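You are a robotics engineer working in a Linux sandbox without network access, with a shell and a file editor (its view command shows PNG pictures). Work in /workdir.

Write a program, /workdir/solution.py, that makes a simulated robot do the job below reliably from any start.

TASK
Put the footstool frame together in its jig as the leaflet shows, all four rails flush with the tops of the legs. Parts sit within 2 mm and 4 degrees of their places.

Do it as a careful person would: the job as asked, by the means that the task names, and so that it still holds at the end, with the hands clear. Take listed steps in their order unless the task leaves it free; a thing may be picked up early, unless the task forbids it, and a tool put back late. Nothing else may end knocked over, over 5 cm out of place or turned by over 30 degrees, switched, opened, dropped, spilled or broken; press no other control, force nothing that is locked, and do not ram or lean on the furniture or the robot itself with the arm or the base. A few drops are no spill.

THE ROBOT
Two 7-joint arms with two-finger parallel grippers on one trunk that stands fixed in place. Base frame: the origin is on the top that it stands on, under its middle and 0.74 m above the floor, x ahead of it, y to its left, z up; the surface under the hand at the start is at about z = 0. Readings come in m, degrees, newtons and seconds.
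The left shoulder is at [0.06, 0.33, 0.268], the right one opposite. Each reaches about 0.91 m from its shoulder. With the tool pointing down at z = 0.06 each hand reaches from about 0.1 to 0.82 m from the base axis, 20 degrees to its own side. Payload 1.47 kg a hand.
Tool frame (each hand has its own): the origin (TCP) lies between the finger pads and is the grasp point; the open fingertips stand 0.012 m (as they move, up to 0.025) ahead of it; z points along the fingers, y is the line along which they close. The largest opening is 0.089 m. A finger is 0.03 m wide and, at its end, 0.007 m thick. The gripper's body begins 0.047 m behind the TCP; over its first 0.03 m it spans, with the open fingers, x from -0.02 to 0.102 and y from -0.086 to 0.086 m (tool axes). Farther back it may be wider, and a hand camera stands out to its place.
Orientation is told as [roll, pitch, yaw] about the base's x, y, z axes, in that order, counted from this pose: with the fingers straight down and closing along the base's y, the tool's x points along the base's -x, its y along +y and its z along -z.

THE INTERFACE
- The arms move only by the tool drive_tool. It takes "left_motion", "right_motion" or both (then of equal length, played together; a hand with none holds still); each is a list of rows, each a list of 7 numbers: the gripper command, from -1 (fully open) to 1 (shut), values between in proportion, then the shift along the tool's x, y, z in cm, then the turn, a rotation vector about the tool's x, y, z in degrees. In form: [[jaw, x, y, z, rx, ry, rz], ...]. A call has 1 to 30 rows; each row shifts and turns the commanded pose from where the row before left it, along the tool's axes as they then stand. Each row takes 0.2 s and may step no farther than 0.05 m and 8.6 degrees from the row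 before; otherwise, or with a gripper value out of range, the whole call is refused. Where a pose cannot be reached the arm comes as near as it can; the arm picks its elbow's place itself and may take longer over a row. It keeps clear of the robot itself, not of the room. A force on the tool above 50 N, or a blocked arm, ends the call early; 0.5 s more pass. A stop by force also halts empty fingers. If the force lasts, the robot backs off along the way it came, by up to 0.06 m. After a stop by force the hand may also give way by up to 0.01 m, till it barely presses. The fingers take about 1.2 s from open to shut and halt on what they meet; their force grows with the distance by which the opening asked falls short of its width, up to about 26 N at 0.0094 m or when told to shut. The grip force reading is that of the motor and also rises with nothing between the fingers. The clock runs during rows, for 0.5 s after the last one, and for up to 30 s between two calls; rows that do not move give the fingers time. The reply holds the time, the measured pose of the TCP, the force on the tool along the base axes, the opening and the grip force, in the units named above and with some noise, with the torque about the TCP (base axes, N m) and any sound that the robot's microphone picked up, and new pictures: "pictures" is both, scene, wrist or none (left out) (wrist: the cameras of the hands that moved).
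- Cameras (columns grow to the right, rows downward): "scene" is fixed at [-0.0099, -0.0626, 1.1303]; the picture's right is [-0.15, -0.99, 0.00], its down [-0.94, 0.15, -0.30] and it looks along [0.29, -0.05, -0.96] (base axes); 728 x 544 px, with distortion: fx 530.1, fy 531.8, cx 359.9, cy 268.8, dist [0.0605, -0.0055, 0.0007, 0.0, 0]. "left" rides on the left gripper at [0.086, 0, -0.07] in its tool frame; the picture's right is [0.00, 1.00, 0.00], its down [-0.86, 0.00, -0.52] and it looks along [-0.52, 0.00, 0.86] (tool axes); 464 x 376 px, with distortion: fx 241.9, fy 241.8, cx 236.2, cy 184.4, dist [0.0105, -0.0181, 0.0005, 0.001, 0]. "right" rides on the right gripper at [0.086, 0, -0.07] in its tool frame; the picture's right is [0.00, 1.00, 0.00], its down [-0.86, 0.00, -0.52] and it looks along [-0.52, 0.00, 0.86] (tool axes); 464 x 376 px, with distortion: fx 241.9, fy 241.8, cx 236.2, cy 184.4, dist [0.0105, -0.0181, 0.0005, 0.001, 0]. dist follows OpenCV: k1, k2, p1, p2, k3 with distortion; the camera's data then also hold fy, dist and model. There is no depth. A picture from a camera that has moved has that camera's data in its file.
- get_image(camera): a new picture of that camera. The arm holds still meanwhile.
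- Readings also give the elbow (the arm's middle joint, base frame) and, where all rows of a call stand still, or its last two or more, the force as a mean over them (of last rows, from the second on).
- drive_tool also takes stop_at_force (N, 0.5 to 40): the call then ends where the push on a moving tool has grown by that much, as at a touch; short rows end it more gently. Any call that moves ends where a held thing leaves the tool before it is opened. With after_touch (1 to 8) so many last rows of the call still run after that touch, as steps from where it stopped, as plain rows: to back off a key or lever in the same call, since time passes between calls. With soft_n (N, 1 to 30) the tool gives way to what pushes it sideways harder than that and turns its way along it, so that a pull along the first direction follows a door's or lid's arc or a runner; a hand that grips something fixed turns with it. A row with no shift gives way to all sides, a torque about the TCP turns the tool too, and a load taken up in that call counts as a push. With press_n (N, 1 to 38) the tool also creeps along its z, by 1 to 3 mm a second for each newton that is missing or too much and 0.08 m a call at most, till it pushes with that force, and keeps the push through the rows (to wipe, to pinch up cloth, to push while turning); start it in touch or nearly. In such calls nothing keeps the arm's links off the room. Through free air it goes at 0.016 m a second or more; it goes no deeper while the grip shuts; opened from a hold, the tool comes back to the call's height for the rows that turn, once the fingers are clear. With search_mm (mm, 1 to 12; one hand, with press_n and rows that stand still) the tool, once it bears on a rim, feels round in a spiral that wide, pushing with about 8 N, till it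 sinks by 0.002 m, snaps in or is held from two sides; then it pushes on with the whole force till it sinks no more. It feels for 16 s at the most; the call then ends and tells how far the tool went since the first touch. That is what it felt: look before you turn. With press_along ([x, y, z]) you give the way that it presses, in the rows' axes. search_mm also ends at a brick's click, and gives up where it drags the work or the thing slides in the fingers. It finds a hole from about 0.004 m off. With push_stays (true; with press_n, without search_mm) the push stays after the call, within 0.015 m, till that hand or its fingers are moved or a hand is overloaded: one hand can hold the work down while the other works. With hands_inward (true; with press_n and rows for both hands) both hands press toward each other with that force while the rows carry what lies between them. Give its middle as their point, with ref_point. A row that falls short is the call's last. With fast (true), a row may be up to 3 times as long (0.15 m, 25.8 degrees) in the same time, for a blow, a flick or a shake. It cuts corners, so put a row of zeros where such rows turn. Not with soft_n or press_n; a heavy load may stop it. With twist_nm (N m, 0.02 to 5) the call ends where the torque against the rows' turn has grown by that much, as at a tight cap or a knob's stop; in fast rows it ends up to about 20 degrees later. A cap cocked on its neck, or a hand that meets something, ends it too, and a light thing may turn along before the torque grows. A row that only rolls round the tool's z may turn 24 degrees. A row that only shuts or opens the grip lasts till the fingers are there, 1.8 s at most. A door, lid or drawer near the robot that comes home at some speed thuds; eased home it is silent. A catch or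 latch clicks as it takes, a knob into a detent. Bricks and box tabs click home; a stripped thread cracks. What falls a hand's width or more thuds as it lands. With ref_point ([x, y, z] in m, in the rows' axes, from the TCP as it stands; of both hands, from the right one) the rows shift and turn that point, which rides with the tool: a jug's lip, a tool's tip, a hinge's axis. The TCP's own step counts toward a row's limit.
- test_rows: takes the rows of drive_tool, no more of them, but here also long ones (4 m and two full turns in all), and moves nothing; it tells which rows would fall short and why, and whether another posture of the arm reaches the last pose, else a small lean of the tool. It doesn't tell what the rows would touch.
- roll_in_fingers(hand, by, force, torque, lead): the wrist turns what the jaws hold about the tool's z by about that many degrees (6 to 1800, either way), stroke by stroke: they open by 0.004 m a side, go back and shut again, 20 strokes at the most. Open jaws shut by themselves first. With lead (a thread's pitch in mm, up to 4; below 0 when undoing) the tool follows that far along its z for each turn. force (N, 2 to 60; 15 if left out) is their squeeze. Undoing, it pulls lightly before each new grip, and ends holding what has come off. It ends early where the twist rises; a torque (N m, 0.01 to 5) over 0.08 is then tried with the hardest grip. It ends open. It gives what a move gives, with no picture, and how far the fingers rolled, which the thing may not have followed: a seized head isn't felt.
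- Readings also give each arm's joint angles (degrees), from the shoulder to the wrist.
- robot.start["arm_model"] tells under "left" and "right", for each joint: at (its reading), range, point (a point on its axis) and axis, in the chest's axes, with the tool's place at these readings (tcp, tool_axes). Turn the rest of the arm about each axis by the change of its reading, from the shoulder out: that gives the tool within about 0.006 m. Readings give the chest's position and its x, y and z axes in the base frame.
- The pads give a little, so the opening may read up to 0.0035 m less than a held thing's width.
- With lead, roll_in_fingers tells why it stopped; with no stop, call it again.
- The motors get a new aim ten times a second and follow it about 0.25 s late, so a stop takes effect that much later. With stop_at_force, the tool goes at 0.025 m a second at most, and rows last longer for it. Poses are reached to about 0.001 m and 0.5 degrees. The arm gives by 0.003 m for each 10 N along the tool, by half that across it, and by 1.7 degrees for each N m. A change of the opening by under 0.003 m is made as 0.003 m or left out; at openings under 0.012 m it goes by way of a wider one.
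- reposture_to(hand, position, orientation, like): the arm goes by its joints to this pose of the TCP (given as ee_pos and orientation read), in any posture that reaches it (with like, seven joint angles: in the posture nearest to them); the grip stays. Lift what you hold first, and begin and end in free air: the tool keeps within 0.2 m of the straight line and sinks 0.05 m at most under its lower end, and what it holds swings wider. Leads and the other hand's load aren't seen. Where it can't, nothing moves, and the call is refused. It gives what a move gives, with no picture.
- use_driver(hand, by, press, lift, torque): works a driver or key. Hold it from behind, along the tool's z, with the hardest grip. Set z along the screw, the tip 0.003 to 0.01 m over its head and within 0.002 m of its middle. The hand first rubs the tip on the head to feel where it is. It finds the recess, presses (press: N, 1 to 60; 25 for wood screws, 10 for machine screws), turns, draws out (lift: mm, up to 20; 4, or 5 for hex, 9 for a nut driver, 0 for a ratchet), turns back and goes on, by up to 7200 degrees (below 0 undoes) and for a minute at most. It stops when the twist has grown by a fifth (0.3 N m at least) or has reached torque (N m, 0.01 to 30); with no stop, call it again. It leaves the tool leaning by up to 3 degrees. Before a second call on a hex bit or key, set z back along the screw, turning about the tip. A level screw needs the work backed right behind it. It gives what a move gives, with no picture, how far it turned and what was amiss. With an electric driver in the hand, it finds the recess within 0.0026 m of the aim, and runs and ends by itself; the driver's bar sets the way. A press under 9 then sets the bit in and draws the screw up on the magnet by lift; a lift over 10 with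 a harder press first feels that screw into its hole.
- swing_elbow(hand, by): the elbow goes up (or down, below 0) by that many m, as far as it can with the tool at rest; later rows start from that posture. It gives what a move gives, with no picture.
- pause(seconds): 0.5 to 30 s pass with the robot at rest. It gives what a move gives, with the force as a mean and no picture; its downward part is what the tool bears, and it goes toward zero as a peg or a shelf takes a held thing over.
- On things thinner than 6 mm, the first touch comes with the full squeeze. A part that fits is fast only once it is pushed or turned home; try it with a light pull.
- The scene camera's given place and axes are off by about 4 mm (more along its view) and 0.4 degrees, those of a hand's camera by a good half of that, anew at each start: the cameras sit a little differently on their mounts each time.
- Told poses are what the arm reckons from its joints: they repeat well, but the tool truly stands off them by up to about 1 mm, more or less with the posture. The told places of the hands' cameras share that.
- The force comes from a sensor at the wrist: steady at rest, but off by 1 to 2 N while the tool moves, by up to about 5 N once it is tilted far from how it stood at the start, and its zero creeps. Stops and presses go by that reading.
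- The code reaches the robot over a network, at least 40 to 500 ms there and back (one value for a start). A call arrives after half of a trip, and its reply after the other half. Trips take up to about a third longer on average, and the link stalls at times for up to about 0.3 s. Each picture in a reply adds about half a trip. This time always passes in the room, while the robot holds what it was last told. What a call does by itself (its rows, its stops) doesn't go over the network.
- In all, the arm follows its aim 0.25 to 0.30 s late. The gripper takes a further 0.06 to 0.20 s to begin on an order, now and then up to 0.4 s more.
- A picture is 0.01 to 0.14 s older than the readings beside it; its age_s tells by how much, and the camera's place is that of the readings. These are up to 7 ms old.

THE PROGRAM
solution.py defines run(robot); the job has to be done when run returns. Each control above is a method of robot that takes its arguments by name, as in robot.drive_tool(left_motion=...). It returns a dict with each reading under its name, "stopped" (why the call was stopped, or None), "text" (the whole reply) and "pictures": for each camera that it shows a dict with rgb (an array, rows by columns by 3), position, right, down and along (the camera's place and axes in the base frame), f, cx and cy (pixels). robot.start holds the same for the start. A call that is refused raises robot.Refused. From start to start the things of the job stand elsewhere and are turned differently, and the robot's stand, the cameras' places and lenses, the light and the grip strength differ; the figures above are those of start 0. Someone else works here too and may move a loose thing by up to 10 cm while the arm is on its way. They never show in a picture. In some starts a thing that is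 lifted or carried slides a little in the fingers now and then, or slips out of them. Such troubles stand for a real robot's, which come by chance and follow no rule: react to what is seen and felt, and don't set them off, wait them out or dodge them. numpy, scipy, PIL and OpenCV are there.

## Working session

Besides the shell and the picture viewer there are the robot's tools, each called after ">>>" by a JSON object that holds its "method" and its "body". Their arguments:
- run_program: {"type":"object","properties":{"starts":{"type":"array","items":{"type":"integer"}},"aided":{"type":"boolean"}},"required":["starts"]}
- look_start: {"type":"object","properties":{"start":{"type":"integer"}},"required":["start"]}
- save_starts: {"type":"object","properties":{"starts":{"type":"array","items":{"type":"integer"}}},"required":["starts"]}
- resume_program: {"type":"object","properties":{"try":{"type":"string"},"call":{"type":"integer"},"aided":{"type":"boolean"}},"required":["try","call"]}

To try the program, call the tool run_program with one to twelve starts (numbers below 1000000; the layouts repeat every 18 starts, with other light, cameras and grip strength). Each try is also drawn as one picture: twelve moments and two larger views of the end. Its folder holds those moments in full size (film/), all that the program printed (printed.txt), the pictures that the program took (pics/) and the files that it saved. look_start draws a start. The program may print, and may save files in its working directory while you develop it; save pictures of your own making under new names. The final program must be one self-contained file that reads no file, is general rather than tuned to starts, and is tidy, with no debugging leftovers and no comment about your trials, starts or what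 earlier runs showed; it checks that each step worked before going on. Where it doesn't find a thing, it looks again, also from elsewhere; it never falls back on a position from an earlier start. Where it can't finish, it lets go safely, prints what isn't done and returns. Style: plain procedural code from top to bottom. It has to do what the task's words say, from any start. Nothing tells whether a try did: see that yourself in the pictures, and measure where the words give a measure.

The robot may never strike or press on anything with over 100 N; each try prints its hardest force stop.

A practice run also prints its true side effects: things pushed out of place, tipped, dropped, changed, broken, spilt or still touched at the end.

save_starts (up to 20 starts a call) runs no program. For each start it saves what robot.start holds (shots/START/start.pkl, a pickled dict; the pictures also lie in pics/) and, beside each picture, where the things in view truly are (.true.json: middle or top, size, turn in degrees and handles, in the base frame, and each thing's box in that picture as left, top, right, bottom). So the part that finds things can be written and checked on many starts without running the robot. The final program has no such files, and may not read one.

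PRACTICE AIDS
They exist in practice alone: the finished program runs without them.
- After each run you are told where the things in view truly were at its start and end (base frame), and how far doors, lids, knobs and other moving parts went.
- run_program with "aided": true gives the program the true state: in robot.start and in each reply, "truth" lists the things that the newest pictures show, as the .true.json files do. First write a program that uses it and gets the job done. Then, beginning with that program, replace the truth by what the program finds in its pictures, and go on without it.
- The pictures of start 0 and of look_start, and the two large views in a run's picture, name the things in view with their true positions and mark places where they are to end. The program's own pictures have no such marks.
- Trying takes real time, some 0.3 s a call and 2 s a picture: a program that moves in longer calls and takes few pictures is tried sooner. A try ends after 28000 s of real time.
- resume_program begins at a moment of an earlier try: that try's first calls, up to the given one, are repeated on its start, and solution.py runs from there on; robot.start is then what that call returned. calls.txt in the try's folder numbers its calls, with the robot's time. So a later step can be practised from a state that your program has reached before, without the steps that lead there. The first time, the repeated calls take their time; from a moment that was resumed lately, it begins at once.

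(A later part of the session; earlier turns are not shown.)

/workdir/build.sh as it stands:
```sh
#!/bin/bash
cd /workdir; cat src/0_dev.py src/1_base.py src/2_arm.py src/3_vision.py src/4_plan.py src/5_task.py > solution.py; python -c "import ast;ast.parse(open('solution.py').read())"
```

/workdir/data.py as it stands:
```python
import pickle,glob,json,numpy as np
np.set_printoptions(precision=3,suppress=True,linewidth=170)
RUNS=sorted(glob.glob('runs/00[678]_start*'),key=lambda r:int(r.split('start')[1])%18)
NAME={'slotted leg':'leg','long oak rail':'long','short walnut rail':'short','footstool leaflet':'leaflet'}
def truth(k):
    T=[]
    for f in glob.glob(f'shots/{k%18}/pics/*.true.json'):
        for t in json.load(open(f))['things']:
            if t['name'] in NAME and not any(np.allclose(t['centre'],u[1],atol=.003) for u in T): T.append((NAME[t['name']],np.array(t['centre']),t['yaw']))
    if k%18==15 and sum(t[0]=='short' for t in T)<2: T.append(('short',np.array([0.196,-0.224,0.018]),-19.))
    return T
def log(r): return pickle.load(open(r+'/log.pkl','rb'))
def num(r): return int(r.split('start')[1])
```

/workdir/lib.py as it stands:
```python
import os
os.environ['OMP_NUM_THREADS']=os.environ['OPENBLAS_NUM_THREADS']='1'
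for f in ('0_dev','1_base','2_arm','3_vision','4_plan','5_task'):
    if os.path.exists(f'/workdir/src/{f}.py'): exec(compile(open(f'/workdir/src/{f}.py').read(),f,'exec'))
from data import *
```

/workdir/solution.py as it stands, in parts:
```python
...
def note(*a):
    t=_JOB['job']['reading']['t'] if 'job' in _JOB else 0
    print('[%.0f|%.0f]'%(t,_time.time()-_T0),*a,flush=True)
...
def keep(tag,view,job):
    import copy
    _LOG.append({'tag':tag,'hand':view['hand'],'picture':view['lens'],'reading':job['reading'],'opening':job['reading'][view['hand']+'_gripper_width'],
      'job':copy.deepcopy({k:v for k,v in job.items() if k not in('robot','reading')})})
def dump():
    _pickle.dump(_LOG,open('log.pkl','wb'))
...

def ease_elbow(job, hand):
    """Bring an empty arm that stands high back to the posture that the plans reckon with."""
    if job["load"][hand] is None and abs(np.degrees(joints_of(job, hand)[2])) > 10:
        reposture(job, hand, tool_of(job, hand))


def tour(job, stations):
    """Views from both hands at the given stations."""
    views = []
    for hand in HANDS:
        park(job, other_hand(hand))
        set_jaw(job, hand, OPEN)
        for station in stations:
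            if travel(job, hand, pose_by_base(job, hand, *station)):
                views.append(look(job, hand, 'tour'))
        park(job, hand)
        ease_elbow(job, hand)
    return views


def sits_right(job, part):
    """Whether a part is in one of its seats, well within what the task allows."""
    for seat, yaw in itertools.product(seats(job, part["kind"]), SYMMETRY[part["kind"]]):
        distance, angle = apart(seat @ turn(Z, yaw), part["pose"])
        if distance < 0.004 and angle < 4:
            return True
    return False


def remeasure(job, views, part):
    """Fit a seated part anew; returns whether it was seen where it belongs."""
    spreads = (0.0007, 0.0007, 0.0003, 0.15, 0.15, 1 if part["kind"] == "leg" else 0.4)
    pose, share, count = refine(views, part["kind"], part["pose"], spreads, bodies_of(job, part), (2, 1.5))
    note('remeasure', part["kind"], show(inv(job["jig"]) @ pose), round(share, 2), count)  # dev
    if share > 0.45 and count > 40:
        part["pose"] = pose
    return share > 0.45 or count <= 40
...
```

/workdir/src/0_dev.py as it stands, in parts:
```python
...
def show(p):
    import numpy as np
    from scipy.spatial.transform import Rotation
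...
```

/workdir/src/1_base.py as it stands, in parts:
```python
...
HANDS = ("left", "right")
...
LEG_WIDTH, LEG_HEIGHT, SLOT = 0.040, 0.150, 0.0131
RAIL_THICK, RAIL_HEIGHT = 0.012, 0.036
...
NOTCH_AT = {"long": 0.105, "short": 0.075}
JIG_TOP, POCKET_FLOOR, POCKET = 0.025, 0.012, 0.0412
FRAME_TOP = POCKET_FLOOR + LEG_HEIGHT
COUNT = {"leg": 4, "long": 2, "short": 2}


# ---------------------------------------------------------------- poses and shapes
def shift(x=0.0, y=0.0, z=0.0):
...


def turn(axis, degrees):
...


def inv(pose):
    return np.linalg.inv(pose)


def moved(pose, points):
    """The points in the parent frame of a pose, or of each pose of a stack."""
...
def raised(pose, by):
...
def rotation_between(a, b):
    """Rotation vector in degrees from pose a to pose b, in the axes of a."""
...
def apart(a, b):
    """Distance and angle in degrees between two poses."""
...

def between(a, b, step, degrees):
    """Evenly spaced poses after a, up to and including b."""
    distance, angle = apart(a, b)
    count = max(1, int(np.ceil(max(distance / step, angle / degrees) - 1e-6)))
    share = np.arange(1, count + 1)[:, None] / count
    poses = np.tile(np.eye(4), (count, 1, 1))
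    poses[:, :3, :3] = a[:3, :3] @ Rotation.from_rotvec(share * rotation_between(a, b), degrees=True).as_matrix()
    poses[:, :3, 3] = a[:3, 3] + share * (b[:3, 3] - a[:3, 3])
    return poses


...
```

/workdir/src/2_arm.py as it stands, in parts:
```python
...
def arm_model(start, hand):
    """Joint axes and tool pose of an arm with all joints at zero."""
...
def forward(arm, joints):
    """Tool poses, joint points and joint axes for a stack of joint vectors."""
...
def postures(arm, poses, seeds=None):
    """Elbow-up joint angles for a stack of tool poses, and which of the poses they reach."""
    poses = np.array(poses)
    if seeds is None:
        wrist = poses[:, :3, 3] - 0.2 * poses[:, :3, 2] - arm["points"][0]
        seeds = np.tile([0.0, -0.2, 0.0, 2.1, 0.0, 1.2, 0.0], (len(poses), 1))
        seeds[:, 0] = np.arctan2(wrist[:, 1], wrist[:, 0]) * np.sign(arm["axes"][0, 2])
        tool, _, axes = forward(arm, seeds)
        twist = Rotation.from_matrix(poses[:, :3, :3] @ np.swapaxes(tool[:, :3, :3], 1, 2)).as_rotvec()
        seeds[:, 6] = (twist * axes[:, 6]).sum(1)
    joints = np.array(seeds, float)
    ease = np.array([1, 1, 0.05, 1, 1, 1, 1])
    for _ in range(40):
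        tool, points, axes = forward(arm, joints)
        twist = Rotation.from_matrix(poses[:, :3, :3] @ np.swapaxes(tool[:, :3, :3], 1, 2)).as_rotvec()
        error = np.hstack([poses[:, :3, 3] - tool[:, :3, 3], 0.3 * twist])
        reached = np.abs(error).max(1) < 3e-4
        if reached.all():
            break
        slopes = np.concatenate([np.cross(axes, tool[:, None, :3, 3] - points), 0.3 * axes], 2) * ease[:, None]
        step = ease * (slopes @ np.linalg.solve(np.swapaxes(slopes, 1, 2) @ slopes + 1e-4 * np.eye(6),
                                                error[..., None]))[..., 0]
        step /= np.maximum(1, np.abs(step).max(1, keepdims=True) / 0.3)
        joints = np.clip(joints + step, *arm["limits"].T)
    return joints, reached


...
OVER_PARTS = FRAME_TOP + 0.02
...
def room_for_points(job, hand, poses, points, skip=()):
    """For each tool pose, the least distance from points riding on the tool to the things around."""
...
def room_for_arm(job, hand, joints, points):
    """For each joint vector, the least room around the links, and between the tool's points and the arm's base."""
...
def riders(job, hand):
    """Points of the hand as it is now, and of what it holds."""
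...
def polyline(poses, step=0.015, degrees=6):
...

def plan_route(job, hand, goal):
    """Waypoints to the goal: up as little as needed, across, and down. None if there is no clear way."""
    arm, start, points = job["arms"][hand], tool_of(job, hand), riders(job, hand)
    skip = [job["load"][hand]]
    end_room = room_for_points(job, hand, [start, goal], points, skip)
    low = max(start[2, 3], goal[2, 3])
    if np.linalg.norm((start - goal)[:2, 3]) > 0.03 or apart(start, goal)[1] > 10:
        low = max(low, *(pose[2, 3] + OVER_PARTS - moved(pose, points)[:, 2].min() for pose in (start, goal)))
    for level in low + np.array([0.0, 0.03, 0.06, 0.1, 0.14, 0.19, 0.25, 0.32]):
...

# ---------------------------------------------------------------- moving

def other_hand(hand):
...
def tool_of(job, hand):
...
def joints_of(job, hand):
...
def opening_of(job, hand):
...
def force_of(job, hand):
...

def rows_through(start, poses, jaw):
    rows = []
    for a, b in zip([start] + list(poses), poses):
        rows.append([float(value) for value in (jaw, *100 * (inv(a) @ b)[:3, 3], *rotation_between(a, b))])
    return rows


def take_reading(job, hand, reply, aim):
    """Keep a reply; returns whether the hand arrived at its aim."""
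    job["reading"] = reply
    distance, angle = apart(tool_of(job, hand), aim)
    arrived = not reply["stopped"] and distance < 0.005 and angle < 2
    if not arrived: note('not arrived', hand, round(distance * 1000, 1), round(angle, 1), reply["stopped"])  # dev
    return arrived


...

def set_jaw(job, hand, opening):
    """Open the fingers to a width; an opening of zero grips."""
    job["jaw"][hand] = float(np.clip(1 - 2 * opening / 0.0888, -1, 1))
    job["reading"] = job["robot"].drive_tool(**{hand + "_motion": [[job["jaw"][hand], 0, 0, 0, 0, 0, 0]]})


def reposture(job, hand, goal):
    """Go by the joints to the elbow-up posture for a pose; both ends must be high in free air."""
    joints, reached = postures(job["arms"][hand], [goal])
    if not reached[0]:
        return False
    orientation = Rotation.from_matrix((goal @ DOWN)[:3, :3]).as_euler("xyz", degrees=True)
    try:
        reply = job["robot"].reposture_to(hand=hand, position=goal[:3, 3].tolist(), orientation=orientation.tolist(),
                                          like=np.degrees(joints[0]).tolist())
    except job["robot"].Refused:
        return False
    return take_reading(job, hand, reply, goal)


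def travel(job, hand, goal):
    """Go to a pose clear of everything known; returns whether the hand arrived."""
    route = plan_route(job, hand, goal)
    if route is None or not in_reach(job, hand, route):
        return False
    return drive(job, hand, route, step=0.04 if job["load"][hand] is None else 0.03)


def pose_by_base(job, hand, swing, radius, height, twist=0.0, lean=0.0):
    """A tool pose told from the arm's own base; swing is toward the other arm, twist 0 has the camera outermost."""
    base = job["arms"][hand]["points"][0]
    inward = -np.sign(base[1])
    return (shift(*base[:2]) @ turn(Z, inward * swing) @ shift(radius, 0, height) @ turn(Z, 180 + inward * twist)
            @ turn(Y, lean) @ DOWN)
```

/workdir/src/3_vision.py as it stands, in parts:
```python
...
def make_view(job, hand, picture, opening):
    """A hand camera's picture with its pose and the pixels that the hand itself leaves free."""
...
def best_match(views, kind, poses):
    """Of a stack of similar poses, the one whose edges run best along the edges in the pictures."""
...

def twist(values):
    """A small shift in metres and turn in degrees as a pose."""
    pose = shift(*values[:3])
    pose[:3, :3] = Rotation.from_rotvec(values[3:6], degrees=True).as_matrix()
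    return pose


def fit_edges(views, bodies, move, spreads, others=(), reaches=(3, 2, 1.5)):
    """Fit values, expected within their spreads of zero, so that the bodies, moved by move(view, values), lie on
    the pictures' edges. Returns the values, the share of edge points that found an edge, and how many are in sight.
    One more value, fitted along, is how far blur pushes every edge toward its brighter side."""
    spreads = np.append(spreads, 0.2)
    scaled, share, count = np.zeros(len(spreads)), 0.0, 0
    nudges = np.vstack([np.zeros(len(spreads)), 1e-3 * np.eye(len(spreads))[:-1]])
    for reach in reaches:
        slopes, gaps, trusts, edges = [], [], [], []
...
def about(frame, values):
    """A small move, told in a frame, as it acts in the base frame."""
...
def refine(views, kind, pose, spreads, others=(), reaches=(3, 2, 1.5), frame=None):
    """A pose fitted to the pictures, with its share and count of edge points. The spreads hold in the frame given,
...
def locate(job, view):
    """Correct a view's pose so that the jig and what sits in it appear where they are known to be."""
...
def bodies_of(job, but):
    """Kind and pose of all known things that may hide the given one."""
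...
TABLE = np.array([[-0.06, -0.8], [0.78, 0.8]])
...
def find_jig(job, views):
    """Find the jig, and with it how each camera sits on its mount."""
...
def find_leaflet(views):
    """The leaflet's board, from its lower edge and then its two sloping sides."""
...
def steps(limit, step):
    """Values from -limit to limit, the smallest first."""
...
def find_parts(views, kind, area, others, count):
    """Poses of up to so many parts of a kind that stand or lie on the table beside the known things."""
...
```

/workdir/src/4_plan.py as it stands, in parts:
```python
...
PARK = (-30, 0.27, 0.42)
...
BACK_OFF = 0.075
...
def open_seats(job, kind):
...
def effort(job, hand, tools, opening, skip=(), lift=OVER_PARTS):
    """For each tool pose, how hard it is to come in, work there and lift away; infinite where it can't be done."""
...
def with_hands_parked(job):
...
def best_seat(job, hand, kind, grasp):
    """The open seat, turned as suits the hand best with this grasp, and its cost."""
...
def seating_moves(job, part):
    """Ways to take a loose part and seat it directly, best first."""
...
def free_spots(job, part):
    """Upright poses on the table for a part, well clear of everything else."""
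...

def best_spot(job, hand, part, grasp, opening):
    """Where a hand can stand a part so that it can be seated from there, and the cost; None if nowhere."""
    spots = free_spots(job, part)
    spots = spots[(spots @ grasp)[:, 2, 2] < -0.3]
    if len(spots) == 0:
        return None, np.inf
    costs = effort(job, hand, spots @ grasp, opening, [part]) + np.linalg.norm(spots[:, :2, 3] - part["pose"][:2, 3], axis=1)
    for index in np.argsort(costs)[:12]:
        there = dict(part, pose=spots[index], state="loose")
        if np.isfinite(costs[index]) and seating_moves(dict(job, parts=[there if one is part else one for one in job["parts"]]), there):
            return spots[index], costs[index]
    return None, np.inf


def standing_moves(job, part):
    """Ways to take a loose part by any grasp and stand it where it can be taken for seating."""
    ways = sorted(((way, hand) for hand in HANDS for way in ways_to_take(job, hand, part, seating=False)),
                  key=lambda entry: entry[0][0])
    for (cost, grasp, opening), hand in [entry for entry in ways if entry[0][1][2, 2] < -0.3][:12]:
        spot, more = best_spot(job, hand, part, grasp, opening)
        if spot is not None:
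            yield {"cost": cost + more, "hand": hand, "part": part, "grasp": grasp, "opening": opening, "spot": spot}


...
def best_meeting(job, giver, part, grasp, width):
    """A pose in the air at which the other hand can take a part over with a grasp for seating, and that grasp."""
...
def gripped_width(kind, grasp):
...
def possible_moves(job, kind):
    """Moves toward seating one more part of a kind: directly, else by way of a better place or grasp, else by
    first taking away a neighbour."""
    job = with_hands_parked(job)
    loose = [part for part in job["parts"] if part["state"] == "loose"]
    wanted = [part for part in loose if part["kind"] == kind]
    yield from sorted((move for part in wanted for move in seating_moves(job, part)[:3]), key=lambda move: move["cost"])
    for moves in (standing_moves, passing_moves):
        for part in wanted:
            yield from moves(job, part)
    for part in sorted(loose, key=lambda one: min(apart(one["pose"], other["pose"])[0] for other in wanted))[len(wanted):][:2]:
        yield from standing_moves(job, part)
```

```bash
cd /workdir && cat v4.py; cat src/t_survey.py
```

```text
exec(open('lib.py').read())
import sys,time
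D=[]
def note(*a):
    if a[0]=='found': D.append(a[-1])
for r in [RUNS[int(a)] for a in sys.argv[1:]]:
    job={'camera_error':{h:np.eye(4) for h in HANDS},'jig':None,'leaflet':None,'parts':[]}
    L=log(r);views=[make_view(job,h,p,op) for i,(h,p,t,op) in enumerate(L) if i%7<6]
    T=truth(num(r));t0=time.time()
    find_jig(job,views);t1=time.time()
    job['leaflet']=lf=find_leaflet(views);t2=time.time()
    tl=[t for t in T if t[0]=='leaflet'][0]
    s=f'{r[-8:]} lf '+('None' if lf is None else '%.0f'%np.linalg.norm(((lf@turn(Y,-30)@shift(0.093))[:2,3]-tl[1][:2])*1000))
    for kind in COUNT:
        D.clear();s+=' |'+kind
        for i,p in enumerate(find_parts(views,kind,TABLE,bodies_of(job,None),COUNT[kind])):
            d=min((np.linalg.norm(c-p[:3,3]),k,i) for i,(k,c,y) in enumerate(T))
            good=d[0]<0.004 and d[1]==kind and (p[2,2]>0.9 or p[2,3]<0.01)
            s+=f' {D[i]:.2f}'+('' if good else f'[{d[1]}{d[0]*1000:.0f} z{p[2,3]*1000:.0f} {p[2,2]:.0f}]')
            if i<COUNT[kind]: job['parts'].append({'kind':kind,'pose':p,'state':'loose'})
    print(s,'%.0fs'%(time.time()-t0),flush=True)
    pickle.dump(job,open(f'tmp/job{num(r)%18}.pkl','wb'))
import pickle
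SURVEY=[(-40,0.30,0.42,0,15),(0,0.36,0.42,0,15),(35,0.36,0.42,0,15),(72,0.30,0.42,0,15),(55,0.34,0.40,115,5),(-5,0.36,0.40,-100,5),(25,0.30,0.40,100,5)]
def run(robot):
    job={'robot':robot,'reading':robot.start,'arms':{h:arm_model(robot.start,h) for h in HANDS},'jig':None,'leaflet':None,'parts':[],'load':{h:None for h in HANDS},'jaw':{h:-1.0 for h in HANDS}}
    job['aim']={h:tool_of(job,h) for h in HANDS}
    log=[]
    for h in HANDS:
        drive(job,h,[raised(job['aim'][h],0.42-job['aim'][h][2,3])])
    for h in HANDS:
        ok=reposture(job,h,pose_by_base(job,h,-30,0.27,0.42))
        if not ok: print('park failed',h)
    for h in HANDS:
        for s in SURVEY:
            g=pose_by_base(job,h,*s);ok=travel(job,h,g)
            if not ok: print(h,s,ok)
            log.append((h,robot.get_image(camera=h)['pictures'][h],tool_of(job,h),opening_of(job,h)))
        travel(job,h,pose_by_base(job,h,-30,0.27,0.42))
    pickle.dump(log,open('log.pkl','wb'))
```

```bash
cd /workdir && cat > d2.py <<'EOF'
from lib import *
import sys
res=[]
for r in RUNS:
    L=log(r)
    job=pickle.load(open(f'tmp/job{num(r)%18}.pkl','rb'))
    views=[make_view({"camera_error":dict.fromkeys(HANDS,np.eye(4))},h,p,op) for (h,p,t,op) in L]
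    guess=job['jig']; guess[2,3]=0
    def move(view, values):
        error = values[6:12] if view["hand"] == "left" else values[12:]
        return inv(about(view["camera"], error)) @ about(guess, values)
    spreads=(0.005,0.005,0.005,0.05,0.05,4)+(0.002, 0.002, 0.003, 0.2, 0.2, 0.25)*2
    v,s,c=fit_edges(views,[("jig",guess)],move,spreads,reaches=(4,3,2,1.5))
    p=guess@twist(v)
    print(r,show(p),round(s,2),(v[6:9]*1000).round(1),(v[12:15]*1000).round(1),flush=True)
    res.append(np.r_[p[:3,3]*1000,v[6:9]*1000,v[12:15]*1000])
print(np.mean(res,0),np.std(res,0))
EOF
python d2.py
```

```text
runs/007_start108 (329.3 -49.9 1.5 | 0.03 0.01 0.02) 0.99 [ 3.6 -0.  -2. ] [-1.1 -0.7  2.2]
runs/006_start1 (330.2 -0.4 -0.1 | 0.02 0.01 0.04) 0.99 [ 0.3 -0.3 -0.7] [-0.4  2.5  1.9]
runs/007_start110 (328.4 -149.6 3.5 | -0.04 0.01 0.02) 0.97 [1.8 2.7 1.2] [0.5 2.8 2.1]
runs/007_start111 (330.5 -149.7 1.0 | 0.01 0.00 0.02) 0.98 [ 2.3 -1.5  0.5] [ 0.7  0.  -0. ]
runs/007_start112 (329.0 -49.0 2.6 | -0.01 0.01 0.01) 0.98 [ 0.9  0.9 -0.9] [ 0.3 -0.5 -2.8]
runs/007_start113 (330.8 -149.0 0.6 | -0.00 -0.01 0.01) 0.98 [0.6 1.6 0.5] [ 0.8  1.8 -0.8]
runs/007_start114 (330.1 49.5 -1.2 | -0.01 -0.02 0.08) 0.98 [-1.2 -0.1  1.5] [1.3 0.1 1.2]
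runs/007_start115 (329.9 49.7 -0.5 | 0.03 -0.04 0.04) 0.99 [ 2.3 -0.6  4.1] [-4.5  1.8  3.1]
runs/007_start116 (331.0 -48.6 1.4 | -0.03 -0.01 0.05) 0.98 [ 0.6  3.  -1.6] [ 1.4 -0.4 -2.6]
runs/007_start117 (331.5 -98.0 -1.0 | 0.07 0.01 0.06) 0.95 [-0.7 -2.2  2.2] [ 0.8 -0.9 -4.9]
runs/008_start118 (331.2 50.5 -2.9 | -0.01 -0.02 0.12) 0.93 [-1.2 -0.5 -0.9] [-0.4 -2.7  2.9]
runs/008_start119 (329.2 -150.1 0.2 | -0.01 0.01 -0.06) 0.98 [ 0.2  2.6 -3.5] [ 1.  -1.3 -2.5]
runs/008_start120 (329.3 250.6 -0.1 | 0.02 0.01 -0.05) 1.0 [ 0.9  1.3 -0.8] [1.6 0.  3.7]
runs/008_start121 (330.3 50.2 0.6 | -0.06 -0.04 -0.07) 1.0 [ 0.3 -2.1 -3.3] [ 0.7 -0.6  0.6]
runs/008_start122 (329.8 -49.7 1.0 | -0.03 -0.03 0.02) 0.98 [ 0.7 -0.3 -2.3] [0.6 2.8 4.5]
runs/008_start123 (329.8 150.9 -0.6 | -0.07 0.01 -0.03) 0.99 [ 2.4  2.9 -0.1] [ 1.1 -0.4  0. ]
runs/008_start124 (330.5 48.7 3.8 | -0.08 -0.01 -0.17) 0.99 [ 2.   1.3 -2.2] [-0.7  2.7  1. ]
runs/008_start125 (330.9 -49.8 1.0 | -0.01 -0.01 -0.01) 0.99 [-1.7  0.1 -1.5] [ 1.1  0.6 -0.7]
[330.101 -16.325   0.597   0.786   0.493  -0.534   0.262   0.422   0.495] [  0.818 106.585   1.613   1.393   1.6     1.908   1.376   1.562   2.465]
```

```bash
cd /workdir && python - <<'EOF'
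import re
b=open('src/1_base.py').read()
b=b.replace('JIG_TOP, POCKET_FLOOR, POCKET = 0.025, 0.012, 0.0412','JIG_TOP, POCKET_FLOOR, POCKET = 0.026, 0.012, 0.0412')
v=open('src/3_vision.py').read()
i=v.index('def twist('); j=v.index('def fit_edges')
tw=v[i:j]; v=v[:i]+v[j:]
b=b.replace('def inv(pose):',tw+'def inv(pose):')
open('src/1_base.py','w').write(b); open('src/3_vision.py','w').write(v)

a=open('src/2_arm.py').read()
i=a.index('def plan_route'); j=a.index('# ---------------------------------------------------------------- moving')
a=a[:i]+'''def plan_route(job, hand, start, goal):
    """Waypoints to the goal: up as little as needed, across, and down. None if there is no clear way."""
    arm, points, skip = job["arms"][hand], riders(job, hand), [job["load"][hand]]
    end_room = room_for_points(job, hand, [start, goal], points, skip)
    clear = [OVER_PARTS - moved(pose, points)[:, 2].min() for pose in (start, goal)]
    if np.linalg.norm((start - goal)[:2, 3]) < 0.03 and apart(start, goal)[1] < 10:
        clear = [goal[2, 3] - start[2, 3], start[2, 3] - goal[2, 3]]
    for more in (0.0, 0.03, 0.06, 0.1, 0.14, 0.19, 0.25, 0.32):
        ends = [raised(pose, max(0, lift + more)) for pose, lift in zip((start, goal), clear)]
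        joints, reached = postures(arm, ends)
        if not reached.all():
            break
        count = int(np.abs(joints[1] - joints[0]).max() / 0.35) + 2
        swing = forward(arm, np.linspace(joints[0], joints[1], count))[0][1:-1]
        straight = swing.copy()
        straight[:, :3, 3] = np.linspace(ends[0][:3, 3], ends[1][:3, 3], count)[1:-1]
        swing[:, 2, 3] = np.maximum(swing[:, 2, 3], straight[:, 2, 3])
        for middle in (straight, swing):
            across = [ends[0], *middle, ends[1]]
            path = polyline([start] + across + [goal])
            from_ends = np.linalg.norm(path[:, None, :2, 3] - [start[:2, 3], goal[:2, 3]], axis=2)
            wanted = np.minimum(0.02, (np.minimum(end_room, 0.02) * 0.6 - 0.001 + 0.3 * from_ends).min(1))
            if (room_for_points(job, hand, path, points, skip) < wanted).any():
                continue
            along, reached = postures(arm, path[::2])
            if reached.all() and np.abs(np.diff(along, axis=0)).max(initial=0) < 0.8 \\
                    and room_for_arm(job, hand, along, points).min() > 0.004:
                return across + [goal]
    return None


'''+a[j:]
i=a.index('def take_reading'); j=a.index('def set_jaw')
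a=a[:i]+'''def take_reading(job, hand, reply, path):
    """Keep the reply to a move and work out where on its path the commanded pose is; returns whether it arrived."""
    job["reading"] = reply
    tool, aim = tool_of(job, hand), path[-1]
    arrived = not reply["stopped"] and close(tool, aim, 0.004, 1.5)
    if not arrived:
        note('not arrived', hand, np.round(apart(tool, aim), 4), reply["stopped"])  # dev
        line = polyline(path, 0.0005, 1)
        aim = line[np.linalg.norm(line[:, :3, 3] - tool[:3, 3], axis=1).argmin()]
    drift = np.append((inv(aim) @ tool)[:3, 3], rotation_between(aim, tool))
    job["aim"][hand] = aim @ twist(0.15 * drift) if arrived or close(tool, aim, 0.0012, 0.5) else tool
    return arrived


def drive(job, hand, waypoints, step=0.04, degrees=7.0, **options):
    """Move the tool through the waypoints; returns whether it arrived."""
    poses = [job["aim"][hand]]
    for waypoint in waypoints:
        if waypoint is waypoints[-1] or not close(poses[-1], waypoint, 0.002, 0.5):
            poses += list(between(poses[-1], waypoint, step, degrees))
    for first in range(1, len(poses), 30):
        path = [job["aim"][hand]] + poses[first:first + 30]
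        reply = job["robot"].drive_tool(**{hand + "_motion": rows_along(path, job["jaw"][hand])}, **options)
        if not take_reading(job, hand, reply, path):
            return False
    return True


def in_reach(job, hand, waypoints):
    """Ask the robot whether it can follow the waypoints from where it stands."""
    rows = rows_along(polyline([job["aim"][hand]] + list(waypoints), 0.5, 90), job["jaw"][hand])
    try:
        text = job["robot"].test_rows(**{hand + "_motion": rows[:30]})["text"]
        if "short" in text: note('out of reach', hand, text)  # dev
        return "short" not in text
    except job["robot"].Refused:
        return False


'''+a[j:]
i=a.index('def rows_through'); j=a.index('def take_reading')
a=a[:i]+'''def rows_along(path, jaw):
    return [[float(value) for value in (jaw, *100 * (inv(a) @ b)[:3, 3], *rotation_between(a, b))]
            for a, b in zip(path, path[1:])]


'''+a[j:]
a=a.replace("return take_reading(job, hand, reply, goal)","return take_reading(job, hand, reply, [goal])")
i=a.index('def travel'); j=a.index('def pose_by_base')
a=a[:i]+'''def ease_elbow(job, hand):
    """Bring the elbow back up to the posture that the plans reckon with, the tool staying where it is."""
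    if abs(np.degrees(joints_of(job, hand)[2])) > 10:
        before = np.degrees(joints_of(job, hand))  # dev
        try:
            take_reading(job, hand, job["robot"].swing_elbow(hand=hand, by=0.1), [job["aim"][hand]])
        except job["robot"].Refused as e:
            note('swing refused', e)  # dev
            pass
        note('elbow', before, np.degrees(joints_of(job, hand)), np.round(apart(tool_of(job, hand), job["aim"][hand]), 4))  # dev


def follow_route(job, hand, goal):
    route = plan_route(job, hand, job["aim"][hand], goal)
    step = 0.04 if job["load"][hand] is None else 0.03
    if route is None or not in_reach(job, hand, route[:-1]) or not drive(job, hand, route[:-1], step):
        return False
    ease_elbow(job, hand)
    return close(route[-2], goal, 1e-4, 0.01) or in_reach(job, hand, [goal]) and drive(job, hand, [goal], step)


def travel(job, hand, goal):
    """Go to a pose clear of everything known, if need be by way of a place high in front; returns whether it arrived."""
    if follow_route(job, hand, goal):
        return True
    if job["reading"]["stopped"]:
        return False
    for swing, spin in itertools.product((20, -20), (0, 90, -90)):
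        hub = pose_by_base(job, hand, swing, 0.36, 0.42, spin)
        note('hub', hand, swing, spin)  # dev
        if plan_route(job, hand, hub, goal) is not None and follow_route(job, hand, hub):
            return follow_route(job, hand, goal)
    return False


'''+a[j:]
a=a.replace('height, twist=0.0, lean=0.0','height, spin=0.0, lean=0.0').replace('twist 0 has','spin 0 has').replace('inward * twist)','inward * spin)')
a=a.replace("        twist = Rotation","        off = Rotation").replace("(twist * axes","(off * axes").replace("0.3 * twist]","0.3 * off]")
open('src/2_arm.py','w').write(a)

b=open('src/1_base.py').read()
b=b.replace('def between(','''def close(a, b, distance, degrees):
    return bool(np.all(np.less(apart(a, b), (distance, degrees))))


def between(''')
open('src/1_base.py','w').write(b)
EOF
cat > src/5_task.py <<'EOF'


# ---------------------------------------------------------------- looking

OPEN = 0.0888
SURVEY = [(-40, 0.30, 0.42, 0, 15), (0, 0.36, 0.42, 0, 15), (35, 0.36, 0.42, 0, 15), (72, 0.30, 0.42, 0, 15),
          (50, 0.34, 0.40, 110, 5), (-20, 0.36, 0.40, -80, 5)]
SECOND_SURVEY = [(-70, 0.30, 0.36, 0, 10), (-30, 0.42, 0.36, 0, 20), (15, 0.46, 0.38, 0, 20), (50, 0.46, 0.36, 0, 10),
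                 (60, 0.32, 0.34, 60, 0), (10, 0.26, 0.34, -60, 0)]


def look(job, hand, tag=''):
    job["reading"] = job["robot"].pause(seconds=0.5)
    view = make_view(job, hand, job["robot"].get_image(camera=hand)["pictures"][hand], opening_of(job, hand))
    view["reading"] = tool_of(job, hand)
    keep(tag, view, job)  # dev
    return view


def commanded(view, tool):
    """The pose to ask for so that the tool comes to a pose found in this view."""
    return view["reading"] @ inv(view["tool"]) @ tool


def park(job, hand):
    goal = pose_by_base(job, hand, *PARK)
    return close(job["aim"][hand], goal, 0.01, 3) or travel(job, hand, goal)


def tour(job, stations):
    """Views from both hands at the given stations."""
    views = []
    for hand in HANDS:
        park(job, other_hand(hand))
        set_jaw(job, hand, OPEN)
        for station in stations:
            if follow_route(job, hand, pose_by_base(job, hand, *station)):
                views.append(look(job, hand, 'tour'))
        park(job, hand)
    return views


def parts_in(job, state, kind=None):
    return [part for part in job["parts"] if part["state"] == state and kind in (None, part["kind"])]


def remeasure(job, views, part):
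    """Fit a seated part anew; returns the share of its edges found."""
    spreads = (0.0007, 0.0007, 0.0003, 0.15, 0.15, 1 if part["kind"] == "leg" else 0.4)
    pose, share, count = refine(views, part["kind"], part["pose"], spreads, bodies_of(job, part), (2, 1.5))
    note('remeasure', part["kind"], show(inv(job["jig"]) @ pose), round(share, 2), count)  # dev
    if share > 0.45 and count > 40:
        part["pose"] = pose
    return share


def survey(job):
    """Find everything afresh, looking from more places if something is missing."""
    views = []
    for stations in (SURVEY, SECOND_SURVEY):
        views += tour(job, stations)
        if job["jig"] is None:
            find_jig(job, views)
        if job["jig"] is None:
            continue
        if job["leaflet"] is None:
            job["leaflet"] = find_leaflet(views)
        job["parts"] = parts_in(job, "seated")
        job["parts"] = [part for part in job["parts"] if remeasure(job, views, part) > 0.45]
        for kind, count in COUNT.items():
            for seat in open_seats(job, kind):
                part = {"kind": kind, "pose": seat, "state": "seated"}
                if remeasure(job, views, part) > 0.6:
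                    job["parts"].append(part)
            missing = count - len(parts_in(job, "seated", kind))
            if missing:
                job["parts"] += [{"kind": kind, "pose": pose, "state": "loose"}
                                 for pose in find_parts(views, kind, TABLE, bodies_of(job, None), missing)]
        if len(job["parts"]) == sum(COUNT.values()):
            return


def recheck(job, view, part):
    """Fit a loose part anew in a close view; it counts as lost if it is no longer there."""
    pose, share, count = refine([view], part["kind"], part["pose"], (0.003, 0.003, 0.0005, 0.1, 0.1, 2),
                                bodies_of(job, part), (5, 3, 2, 1.5))
    note('recheck', part["kind"], show(inv(part["pose"]) @ pose), round(share, 2), count)  # dev
    if count > 30 and share > 0.5:
        part["pose"] = pose
        return True
    if count > 60 and share < 0.3:
        part["state"] = "lost"
    return False


# ---------------------------------------------------------------- taking and letting go

def holds(job, hand):
    return abs(opening_of(job, hand) + 0.001 - job["load"][hand]["width"]) < 0.004


def measure_grip(view, part, spreads, reaches=(3, 2, 1.5), start=None):
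    """A held part's pose in the tool frame, and the share of its edges found there."""
    pose = view["tool"] @ (part["grip"] if start is None else start)
    pose, share, count = refine([view], part["kind"], pose, spreads, reaches=reaches, frame=view["tool"])
    return inv(view["tool"]) @ pose, share * (count > 15)


def follow_grip(view, part):
    """Keep track of a held part that may have slid in the fingers; returns whether it was seen."""
    grip, share = measure_grip(view, part, (0.003, 0.0003, 0.003, 0.1, 2, 0.15))
    slides = np.array([view["tool"] @ shift(x, 0, z) @ turn(Y, pitch) @ part["grip"] for x in steps(0.012, 0.0015)
                       for z in steps(0.016, 0.002) for pitch in steps(8, 1)])
    start = inv(view["tool"]) @ best_match([view], part["kind"], slides)
    slid, slid_share = measure_grip(view, part, (0.003, 0.0003, 0.003, 0.1, 2, 0.15), start=start)
    note('grip', show(grip @ inv(part["grip"])), round(share, 2), 'slid', show(slid @ inv(part["grip"])), round(slid_share, 2))  # dev
    if slid_share > share + 0.05:
        grip, share = slid, slid_share
    if close(inv(grip), inv(part["grip"]), 0.001, 0.7):
        grip, share = measure_grip(view, part, (0.0005, 0.0003, 0.0002, 0.1, 0.15, 0.15), (2, 1.5))
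    if share > 0.4:
        part["grip"], part["pose"] = grip, view["tool"] @ grip
    note('   grip now', show(grip), round(share, 2))  # dev
    return share > 0.4


def back_away(job, hand):
    drive(job, hand, [job["aim"][hand] @ shift(z=-0.01)], step=0.005)
    drive(job, hand, [job["aim"][hand] @ shift(z=0.01 - BACK_OFF)], step=0.02)


def let_go(job, hand, opening):
    """Open the fingers and draw them off the part."""
    part, job["load"][hand] = job["load"][hand], None
    set_jaw(job, hand, part["width"] + 0.006)
    if opening > part["width"] + 0.009:
        set_jaw(job, hand, opening)
    back_away(job, hand)


def close_on(job, hand, part, grasp, z_spread):
    """Grip a part that lies between the fingers and see how it sits; returns whether it is held."""
    set_jaw(job, hand, 0)
    part["grip"], part["width"] = inv(grasp), gripped_width(part["kind"], grasp)
    job["load"][hand] = part
    view = look(job, hand, 'gripped')
    start = inv(view["tool"]) @ part["pose"]
    start[1, 3] = part["grip"][1, 3]
    part["grip"], share = measure_grip(view, part, (0.002, 0.001, z_spread, 0.2, 0.2, 0.5), (5, 3, 2, 1.5), start)
    note('gripped', opening_of(job, hand), job["reading"][hand + "_grip_force"], show(part["grip"]), round(share, 2), force_of(job, hand))  # dev
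    return holds(job, hand)


def take(job, move):
    """Pick up a loose part; returns whether it is in the hand."""
    hand, part, grasp = move["hand"], move["part"], move["grasp"]
    set_jaw(job, hand, move["opening"])
    if not travel(job, hand, part["pose"] @ grasp @ shift(z=-BACK_OFF)) or not in_reach(job, hand, [part["pose"] @ grasp]):
        return False
    view = look(job, hand, 'above')
    near = [other for other in parts_in(job, "loose") if apart(other["pose"], part["pose"])[0] < 0.2]
    seen = [recheck(job, view, other) or other is not part for other in near]
    if not all(seen) or any(other["state"] == "lost" for other in near):
        part["state"] = "lost"
        return False
    goal = commanded(view, part["pose"] @ grasp)
    drive(job, hand, [goal @ shift(z=-BACK_OFF)])
    if drive(job, hand, [goal], step=0.005, stop_at_force=6) and recheck(job, look(job, hand, 'around'), part):
        if close_on(job, hand, part, grasp, 0.0005):
            part["state"] = "held"
            drive(job, hand, [raised(job["aim"][hand], 0.01)], step=0.005)
            return drive(job, hand, [raised(job["aim"][hand], 0.04)], step=0.02) and holds(job, hand)
        job["load"][hand] = None
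        set_jaw(job, hand, move["opening"])
    part["state"] = "lost"
    back_away(job, hand)
    return False


def lower(job, hand, level, step, force):
    """Go straight down to a height of the TCP, or until the push has grown by a force; returns what is left to go."""
    aim = job["aim"][hand]
    if aim[2, 3] > level:
        drive(job, hand, [raised(aim, level - aim[2, 3])], step=step, stop_at_force=force)
    note('lower', round((aim[2, 3] - level) * 1000, 1), '->', round((tool_of(job, hand)[2, 3] - level) * 1000, 1), force_of(job, hand), job["reading"][hand + "_wrist_torque"])  # dev
    return tool_of(job, hand)[2, 3] - level


def lower_to_rest(job, hand, level):
    """Go down until the load rests on something; returns how far above the expected height that is."""
    for _ in range(3):
        if lower(job, hand, level + 0.003, 0.002, 5) < 0.002:
            break
    return lower(job, hand, level - 0.003, 0.0007, 4) - 0.003


def stand_down(job, hand, spot, opening):
    """Put the held part on a spot of the table; returns whether it stands there."""
    part = job["load"][hand]
    if not travel(job, hand, raised(spot, 0.03) @ inv(part["grip"])) or not holds(job, hand):
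        return False
    view = look(job, hand, 'spot')
    follow_grip(view, part)
    goal = commanded(view, spot @ inv(part["grip"]))
    drive(job, hand, [raised(goal, 0.02)], step=0.01)
    lower_to_rest(job, hand, goal[2, 3])
    part["pose"], part["state"] = spot, "loose"
    let_go(job, hand, opening)
    return True


def pass_over(job, giver):
    """Pass the held part to the other hand in the air; returns whether that one has it now."""
    part, taker = job["load"][giver], other_hand(giver)
    pose, grasp, _ = best_meeting(with_hands_parked(job), giver, part, inv(part["grip"]), part["width"])
    if pose is None or not travel(job, giver, pose @ inv(part["grip"])) or not holds(job, giver):
        return False
    if not follow_grip(look(job, giver, 'offer'), part):
        return False
    first = dict(part)
    set_jaw(job, taker, gripped_width(part["kind"], grasp) + 0.025)
    if not travel(job, taker, part["pose"] @ grasp @ shift(z=-BACK_OFF)):
        return False
    for back in (0.04, 0.0, 0.0):
        view = look(job, taker, 'meet')
        pose, share, count = refine([view], part["kind"], part["pose"], (0.002, 0.002, 0.002, 1, 1, 1), reaches=(6, 4, 2, 1.5))
        note('meet', show(inv(part["pose"]) @ pose), share, count)  # dev
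        part["pose"] = pose
        if share < 0.4 or not drive(job, taker, [commanded(view, pose @ grasp @ shift(z=-back))], step=0.005, stop_at_force=5):
            back_away(job, taker)
            return False
    if not close_on(job, taker, part, grasp, 0.001):
        let_go(job, taker, OPEN)
        part.update(first)
        return False
    job["load"][giver] = first
    let_go(job, giver, first["width"] + 0.02)
    return park(job, giver)


def empty_hand(job, hand):
    """Stand what a hand still holds on a free spot of the table."""
    part = job["load"][hand]
    if holds(job, hand):
        drive(job, hand, [raised(job["aim"][hand], 0.05)], step=0.005, stop_at_force=10)
        park(job, other_hand(hand))
        follow_grip(look(job, hand, 'empty'), part)
        for spot in spots_for(with_hands_parked(job), hand, part, inv(part["grip"]), part["width"] + 0.02)[:5]:
            if stand_down(job, hand, spot, part["width"] + 0.02):
                return
    if not holds(job, hand):
        note('DROPPED', hand, part["kind"], show(tool_of(job, hand)), job["reading"]["text"])  # dev
        part["state"], job["load"][hand] = "lost", None


# ---------------------------------------------------------------- seating

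RIMS = {"leg": [JIG_TOP - POCKET_FLOOR], "long": [RAIL_HEIGHT], "short": [RAIL_HEIGHT, RAIL_HEIGHT / 2]}


def fitted_seat(job, kind, seat, rim):
    """A seat moved to suit the parts that are in the jig, for passing the rim at that height above it."""
    if kind == "leg":
        return seat
    legs = [moved(part["pose"], [[0, 0, LEG_HEIGHT / 2 - RAIL_HEIGHT / 2]])[0] for part in parts_in(job, "seated", "leg")]
    notches = [notch for part in parts_in(job, "seated", "long")
               for notch in moved(part["pose"], np.outer([-1, 1], NOTCH_AT["long"] * X))]
    joints = []
    for end in moved(seat, np.outer([-1, 1], NOTCH_AT[kind] * X)):
        nearest = [min(points, key=lambda point: np.linalg.norm(point - end)) for points in (legs, notches) if points]
        joints.append(nearest[0] if kind == "long" else np.average(nearest, axis=0, weights=(3, 1) if rim > 0.02 else (1, 3)))
    way = joints[1] - joints[0]
    return shift(*np.mean(joints, axis=0)[:2], seat[2, 3]) @ turn(Z, np.degrees(np.arctan2(way[1], way[0])))


def sight_seat(job, hand):
    """A view placed against the jig, with the held part and the parts close below measured in it."""
    part, view = job["load"][hand], look(job, hand, 'seat')
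    if not holds(job, hand) or not follow_grip(view, part):
        return None
    locate(job, view)
    part["pose"] = view["tool"] @ part["grip"]
    for other in parts_in(job, "seated"):
        if part["kind"] != "leg" and apart(other["pose"], view["camera"])[0] < 0.23:
            remeasure(job, [view], other)
    return view


def pass_rim(job, hand, seat, rim):
    """Tap the held part on a rim, a little differently each time, until it goes in. Returns the last view."""
    part = job["load"][hand]
    kind, topmost = part["kind"], rim == RIMS[part["kind"]][0]
    for attempt in range(24):
        if attempt % 3 == 0:
            if attempt and topmost:
                drive(job, hand, [raised(job["aim"][hand], 0.012)], step=0.006)
            view = sight_seat(job, hand)
            if view is None:
                return None
        aside = 0.00022 * np.sqrt(attempt) * np.exp(2.4j * attempt)
        target = fitted_seat(job, kind, seat, rim)
        hover = commanded(view, raised(target, rim + 0.002) @ shift(aside.real, aside.imag) @ inv(part["grip"]))
        if attempt % 3 == 0 and topmost:
            drive(job, hand, [raised(hover, 0.008)], step=0.01, degrees=3)
        drive(job, hand, [hover], step=0.003, stop_at_force=4)
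        free = force_of(job, hand)[2]
        def err(): return show(inv(target) @ view["tool"] @ inv(view["reading"]) @ tool_of(job, hand) @ part["grip"])  # dev
        before = err(), job["reading"][hand + "_wrist_torque"]  # dev
        left = lower(job, hand, hover[2, 3] - 0.008, 0.0008, 5 if kind == "leg" else 3)
        note('TAP', kind, rim, attempt, *before, err(), job["reading"]["stopped"] is not None, round(force_of(job, hand)[2] - free, 1), job["reading"][hand + "_wrist_torque"])  # dev
        if not holds(job, hand):
            return None
        if left < 0.0015 and not job["reading"]["stopped"] and force_of(job, hand)[2] - free < 2:
            return view
        drive(job, hand, [raised(job["aim"][hand], hover[2, 3] - job["aim"][hand][2, 3])], step=0.003)
    return None


def seat_load(job, hand):
    """Put the held part into a seat and let go; returns whether it is in."""
    part = job["load"][hand]
    kind = part["kind"]
    seat, cost = best_seat(with_hands_parked(job), hand, kind, inv(part["grip"]))
    if not np.isfinite(cost) or not travel(job, hand, raised(seat, RIMS[kind][0] + 0.02) @ inv(part["grip"])):
        return False
    for rim in RIMS[kind]:
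        view = pass_rim(job, hand, seat, rim)
        if view is None:
            return False
        target = fitted_seat(job, kind, seat, rim)
        level = commanded(view, target @ inv(part["grip"]))[2, 3]
        if rim != RIMS[kind][-1]:
            lower(job, hand, level + RIMS[kind][-1] + 0.003, 0.002, 5)
    if lower_to_rest(job, hand, level) > 0.0025:
        return False
    part["pose"], part["state"] = target, "seated"
    let_go(job, hand, part["width"] + 0.02)
    set_jaw(job, hand, OPEN)
    view = look(job, hand, 'seated')
    locate(job, view)
    for other in parts_in(job, "seated"):
        if other is not part and apart(other["pose"], part["pose"])[0] < 0.14:
            remeasure(job, [view], other)
    return remeasure(job, [view], part) > 0.45


# ---------------------------------------------------------------- the job

def carry_out(job, move):
    hand = move["hand"]
    note('MOVE', hand, move["part"]["kind"], show(move["part"]["pose"]), show(move["grasp"]), round(move["cost"], 1), move["opening"], list(move)[5:])  # dev
    if not park(job, other_hand(hand)) or not take(job, move):
        return False
    if "spot" in move:
        return stand_down(job, hand, move["spot"], move["opening"])
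    if "pass" in move:
        if not pass_over(job, hand):
            return False
        hand = other_hand(hand)
    return seat_load(job, hand)


def same_move(a, b):
    return a["hand"] == b["hand"] and close(a["part"]["pose"] @ a["grasp"], b["part"]["pose"] @ b["grasp"], 0.006, 5)


def assemble(job):
    """Seat the parts in the leaflet's order. After a setback, and at the end, everything is looked at afresh."""
    failed, surveyed = [], True
    for _ in range(30):
        kind = next((kind for kind in COUNT if open_seats(job, kind)), None)
        moves = possible_moves(job, kind) if kind else ()
        move = next((move for move in moves if not any(same_move(move, other) for other in failed)), None)
        if move is None and surveyed:
            return
        surveyed = False
        if move is not None:
            if carry_out(job, move):
                continue
            note('FAILED')  # dev
            untouched = move["part"]["state"] == "loose" and not job["reading"]["stopped"]
            if untouched:
                failed.append(dict(move, part=dict(move["part"])))
                continue
            for hand in HANDS:
                if job["load"][hand] is not None:
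                    empty_hand(job, hand)
            if any(job["load"].values()):
                return
        survey(job)
        surveyed = True


def run(robot):
    job = {"robot": robot, "reading": robot.start, "arms": {hand: arm_model(robot.start, hand) for hand in HANDS},
           "jig": None, "leaflet": None, "parts": [], "load": dict.fromkeys(HANDS), "jaw": dict.fromkeys(HANDS, -1.0),
           "camera_error": dict.fromkeys(HANDS, np.eye(4))}
    job["aim"] = {hand: tool_of(job, hand) for hand in HANDS}
    job["parked"] = {hand + "_joint angles": np.degrees(postures(job["arms"][hand], [pose_by_base(job, hand, *PARK)])[0][0])
                     for hand in HANDS}
    _JOB['job'] = job  # dev
    try:  # dev
        work(job)
    finally:  # dev
        dump()  # dev


def work(job):
    for hand in HANDS:
        drive(job, hand, [raised(job["aim"][hand], PARK[2] - job["aim"][hand][2, 3])])
    for hand in HANDS:
        reposture(job, hand, pose_by_base(job, hand, *PARK))
    survey(job)
    if job["jig"] is None:
        print("Not done: the jig was not found.")
        return
    assemble(job)
    for hand in HANDS:
        park(job, hand)
    missing = [f"{len(open_seats(job, kind))} {NAMES[kind]}" for kind in COUNT if open_seats(job, kind)]
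    print("Not done, still to be seated: " + ", ".join(missing) if missing else "The frame is together in its jig.")
EOF
python - <<'EOF'
p=open('/workdir/src/4_plan.py').read()
i=p.index('def best_spot'); j=p.index('def standing_moves')
p=p[:i]+'''def spots_for(job, hand, part, grasp, opening):
    """The free spots on which a hand can stand a part with this grasp, the easiest first."""
    spots = free_spots(job, part)
    spots = spots[(spots @ grasp)[:, 2, 2] < -0.3]
    if len(spots) == 0:
        return spots
    costs = effort(job, hand, spots @ grasp, opening, [part]) + np.linalg.norm(spots[:, :2, 3] - part["pose"][:2, 3], axis=1)
    return spots[np.argsort(costs)[:np.isfinite(costs).sum()]]


def best_spot(job, hand, part, grasp, opening):
    """Where a hand can stand a part so that it can be seated from there; None if nowhere."""
    for spot in spots_for(job, hand, part, grasp, opening)[:12]:
        there = dict(part, pose=spot, state="loose")
        if seating_moves(dict(job, parts=[there if one is part else one for one in job["parts"]]), there):
            return spot
    return None


'''+p[j:]
p=p.replace('''        spot, more = best_spot(job, hand, part, grasp, opening)
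        if spot is not None:
            yield {"cost": cost + more,''','''        spot = best_spot(job, hand, part, grasp, opening)
        if spot is not None:
            yield {"cost": cost,''')
p=p.replace('''    yield from sorted((move for part in wanted for move in seating_moves''','''    if not wanted:
        return
    yield from sorted((move for part in wanted for move in seating_moves''')
open('/workdir/src/4_plan.py','w').write(p)
b=open('/workdir/src/1_base.py').read()
b=b.replace('COUNT = {"leg": 4, "long": 2, "short": 2}\n','COUNT = {"leg": 4, "long": 2, "short": 2}\nNAMES = {"leg": "legs", "long": "long rails", "short": "short rails"}\n')
open('/workdir/src/1_base.py','w').write(b)
EOF
./build.sh && python -m pyflakes solution.py 2>&1 | head
```

```text
python3.13: No module named pyflakes
```

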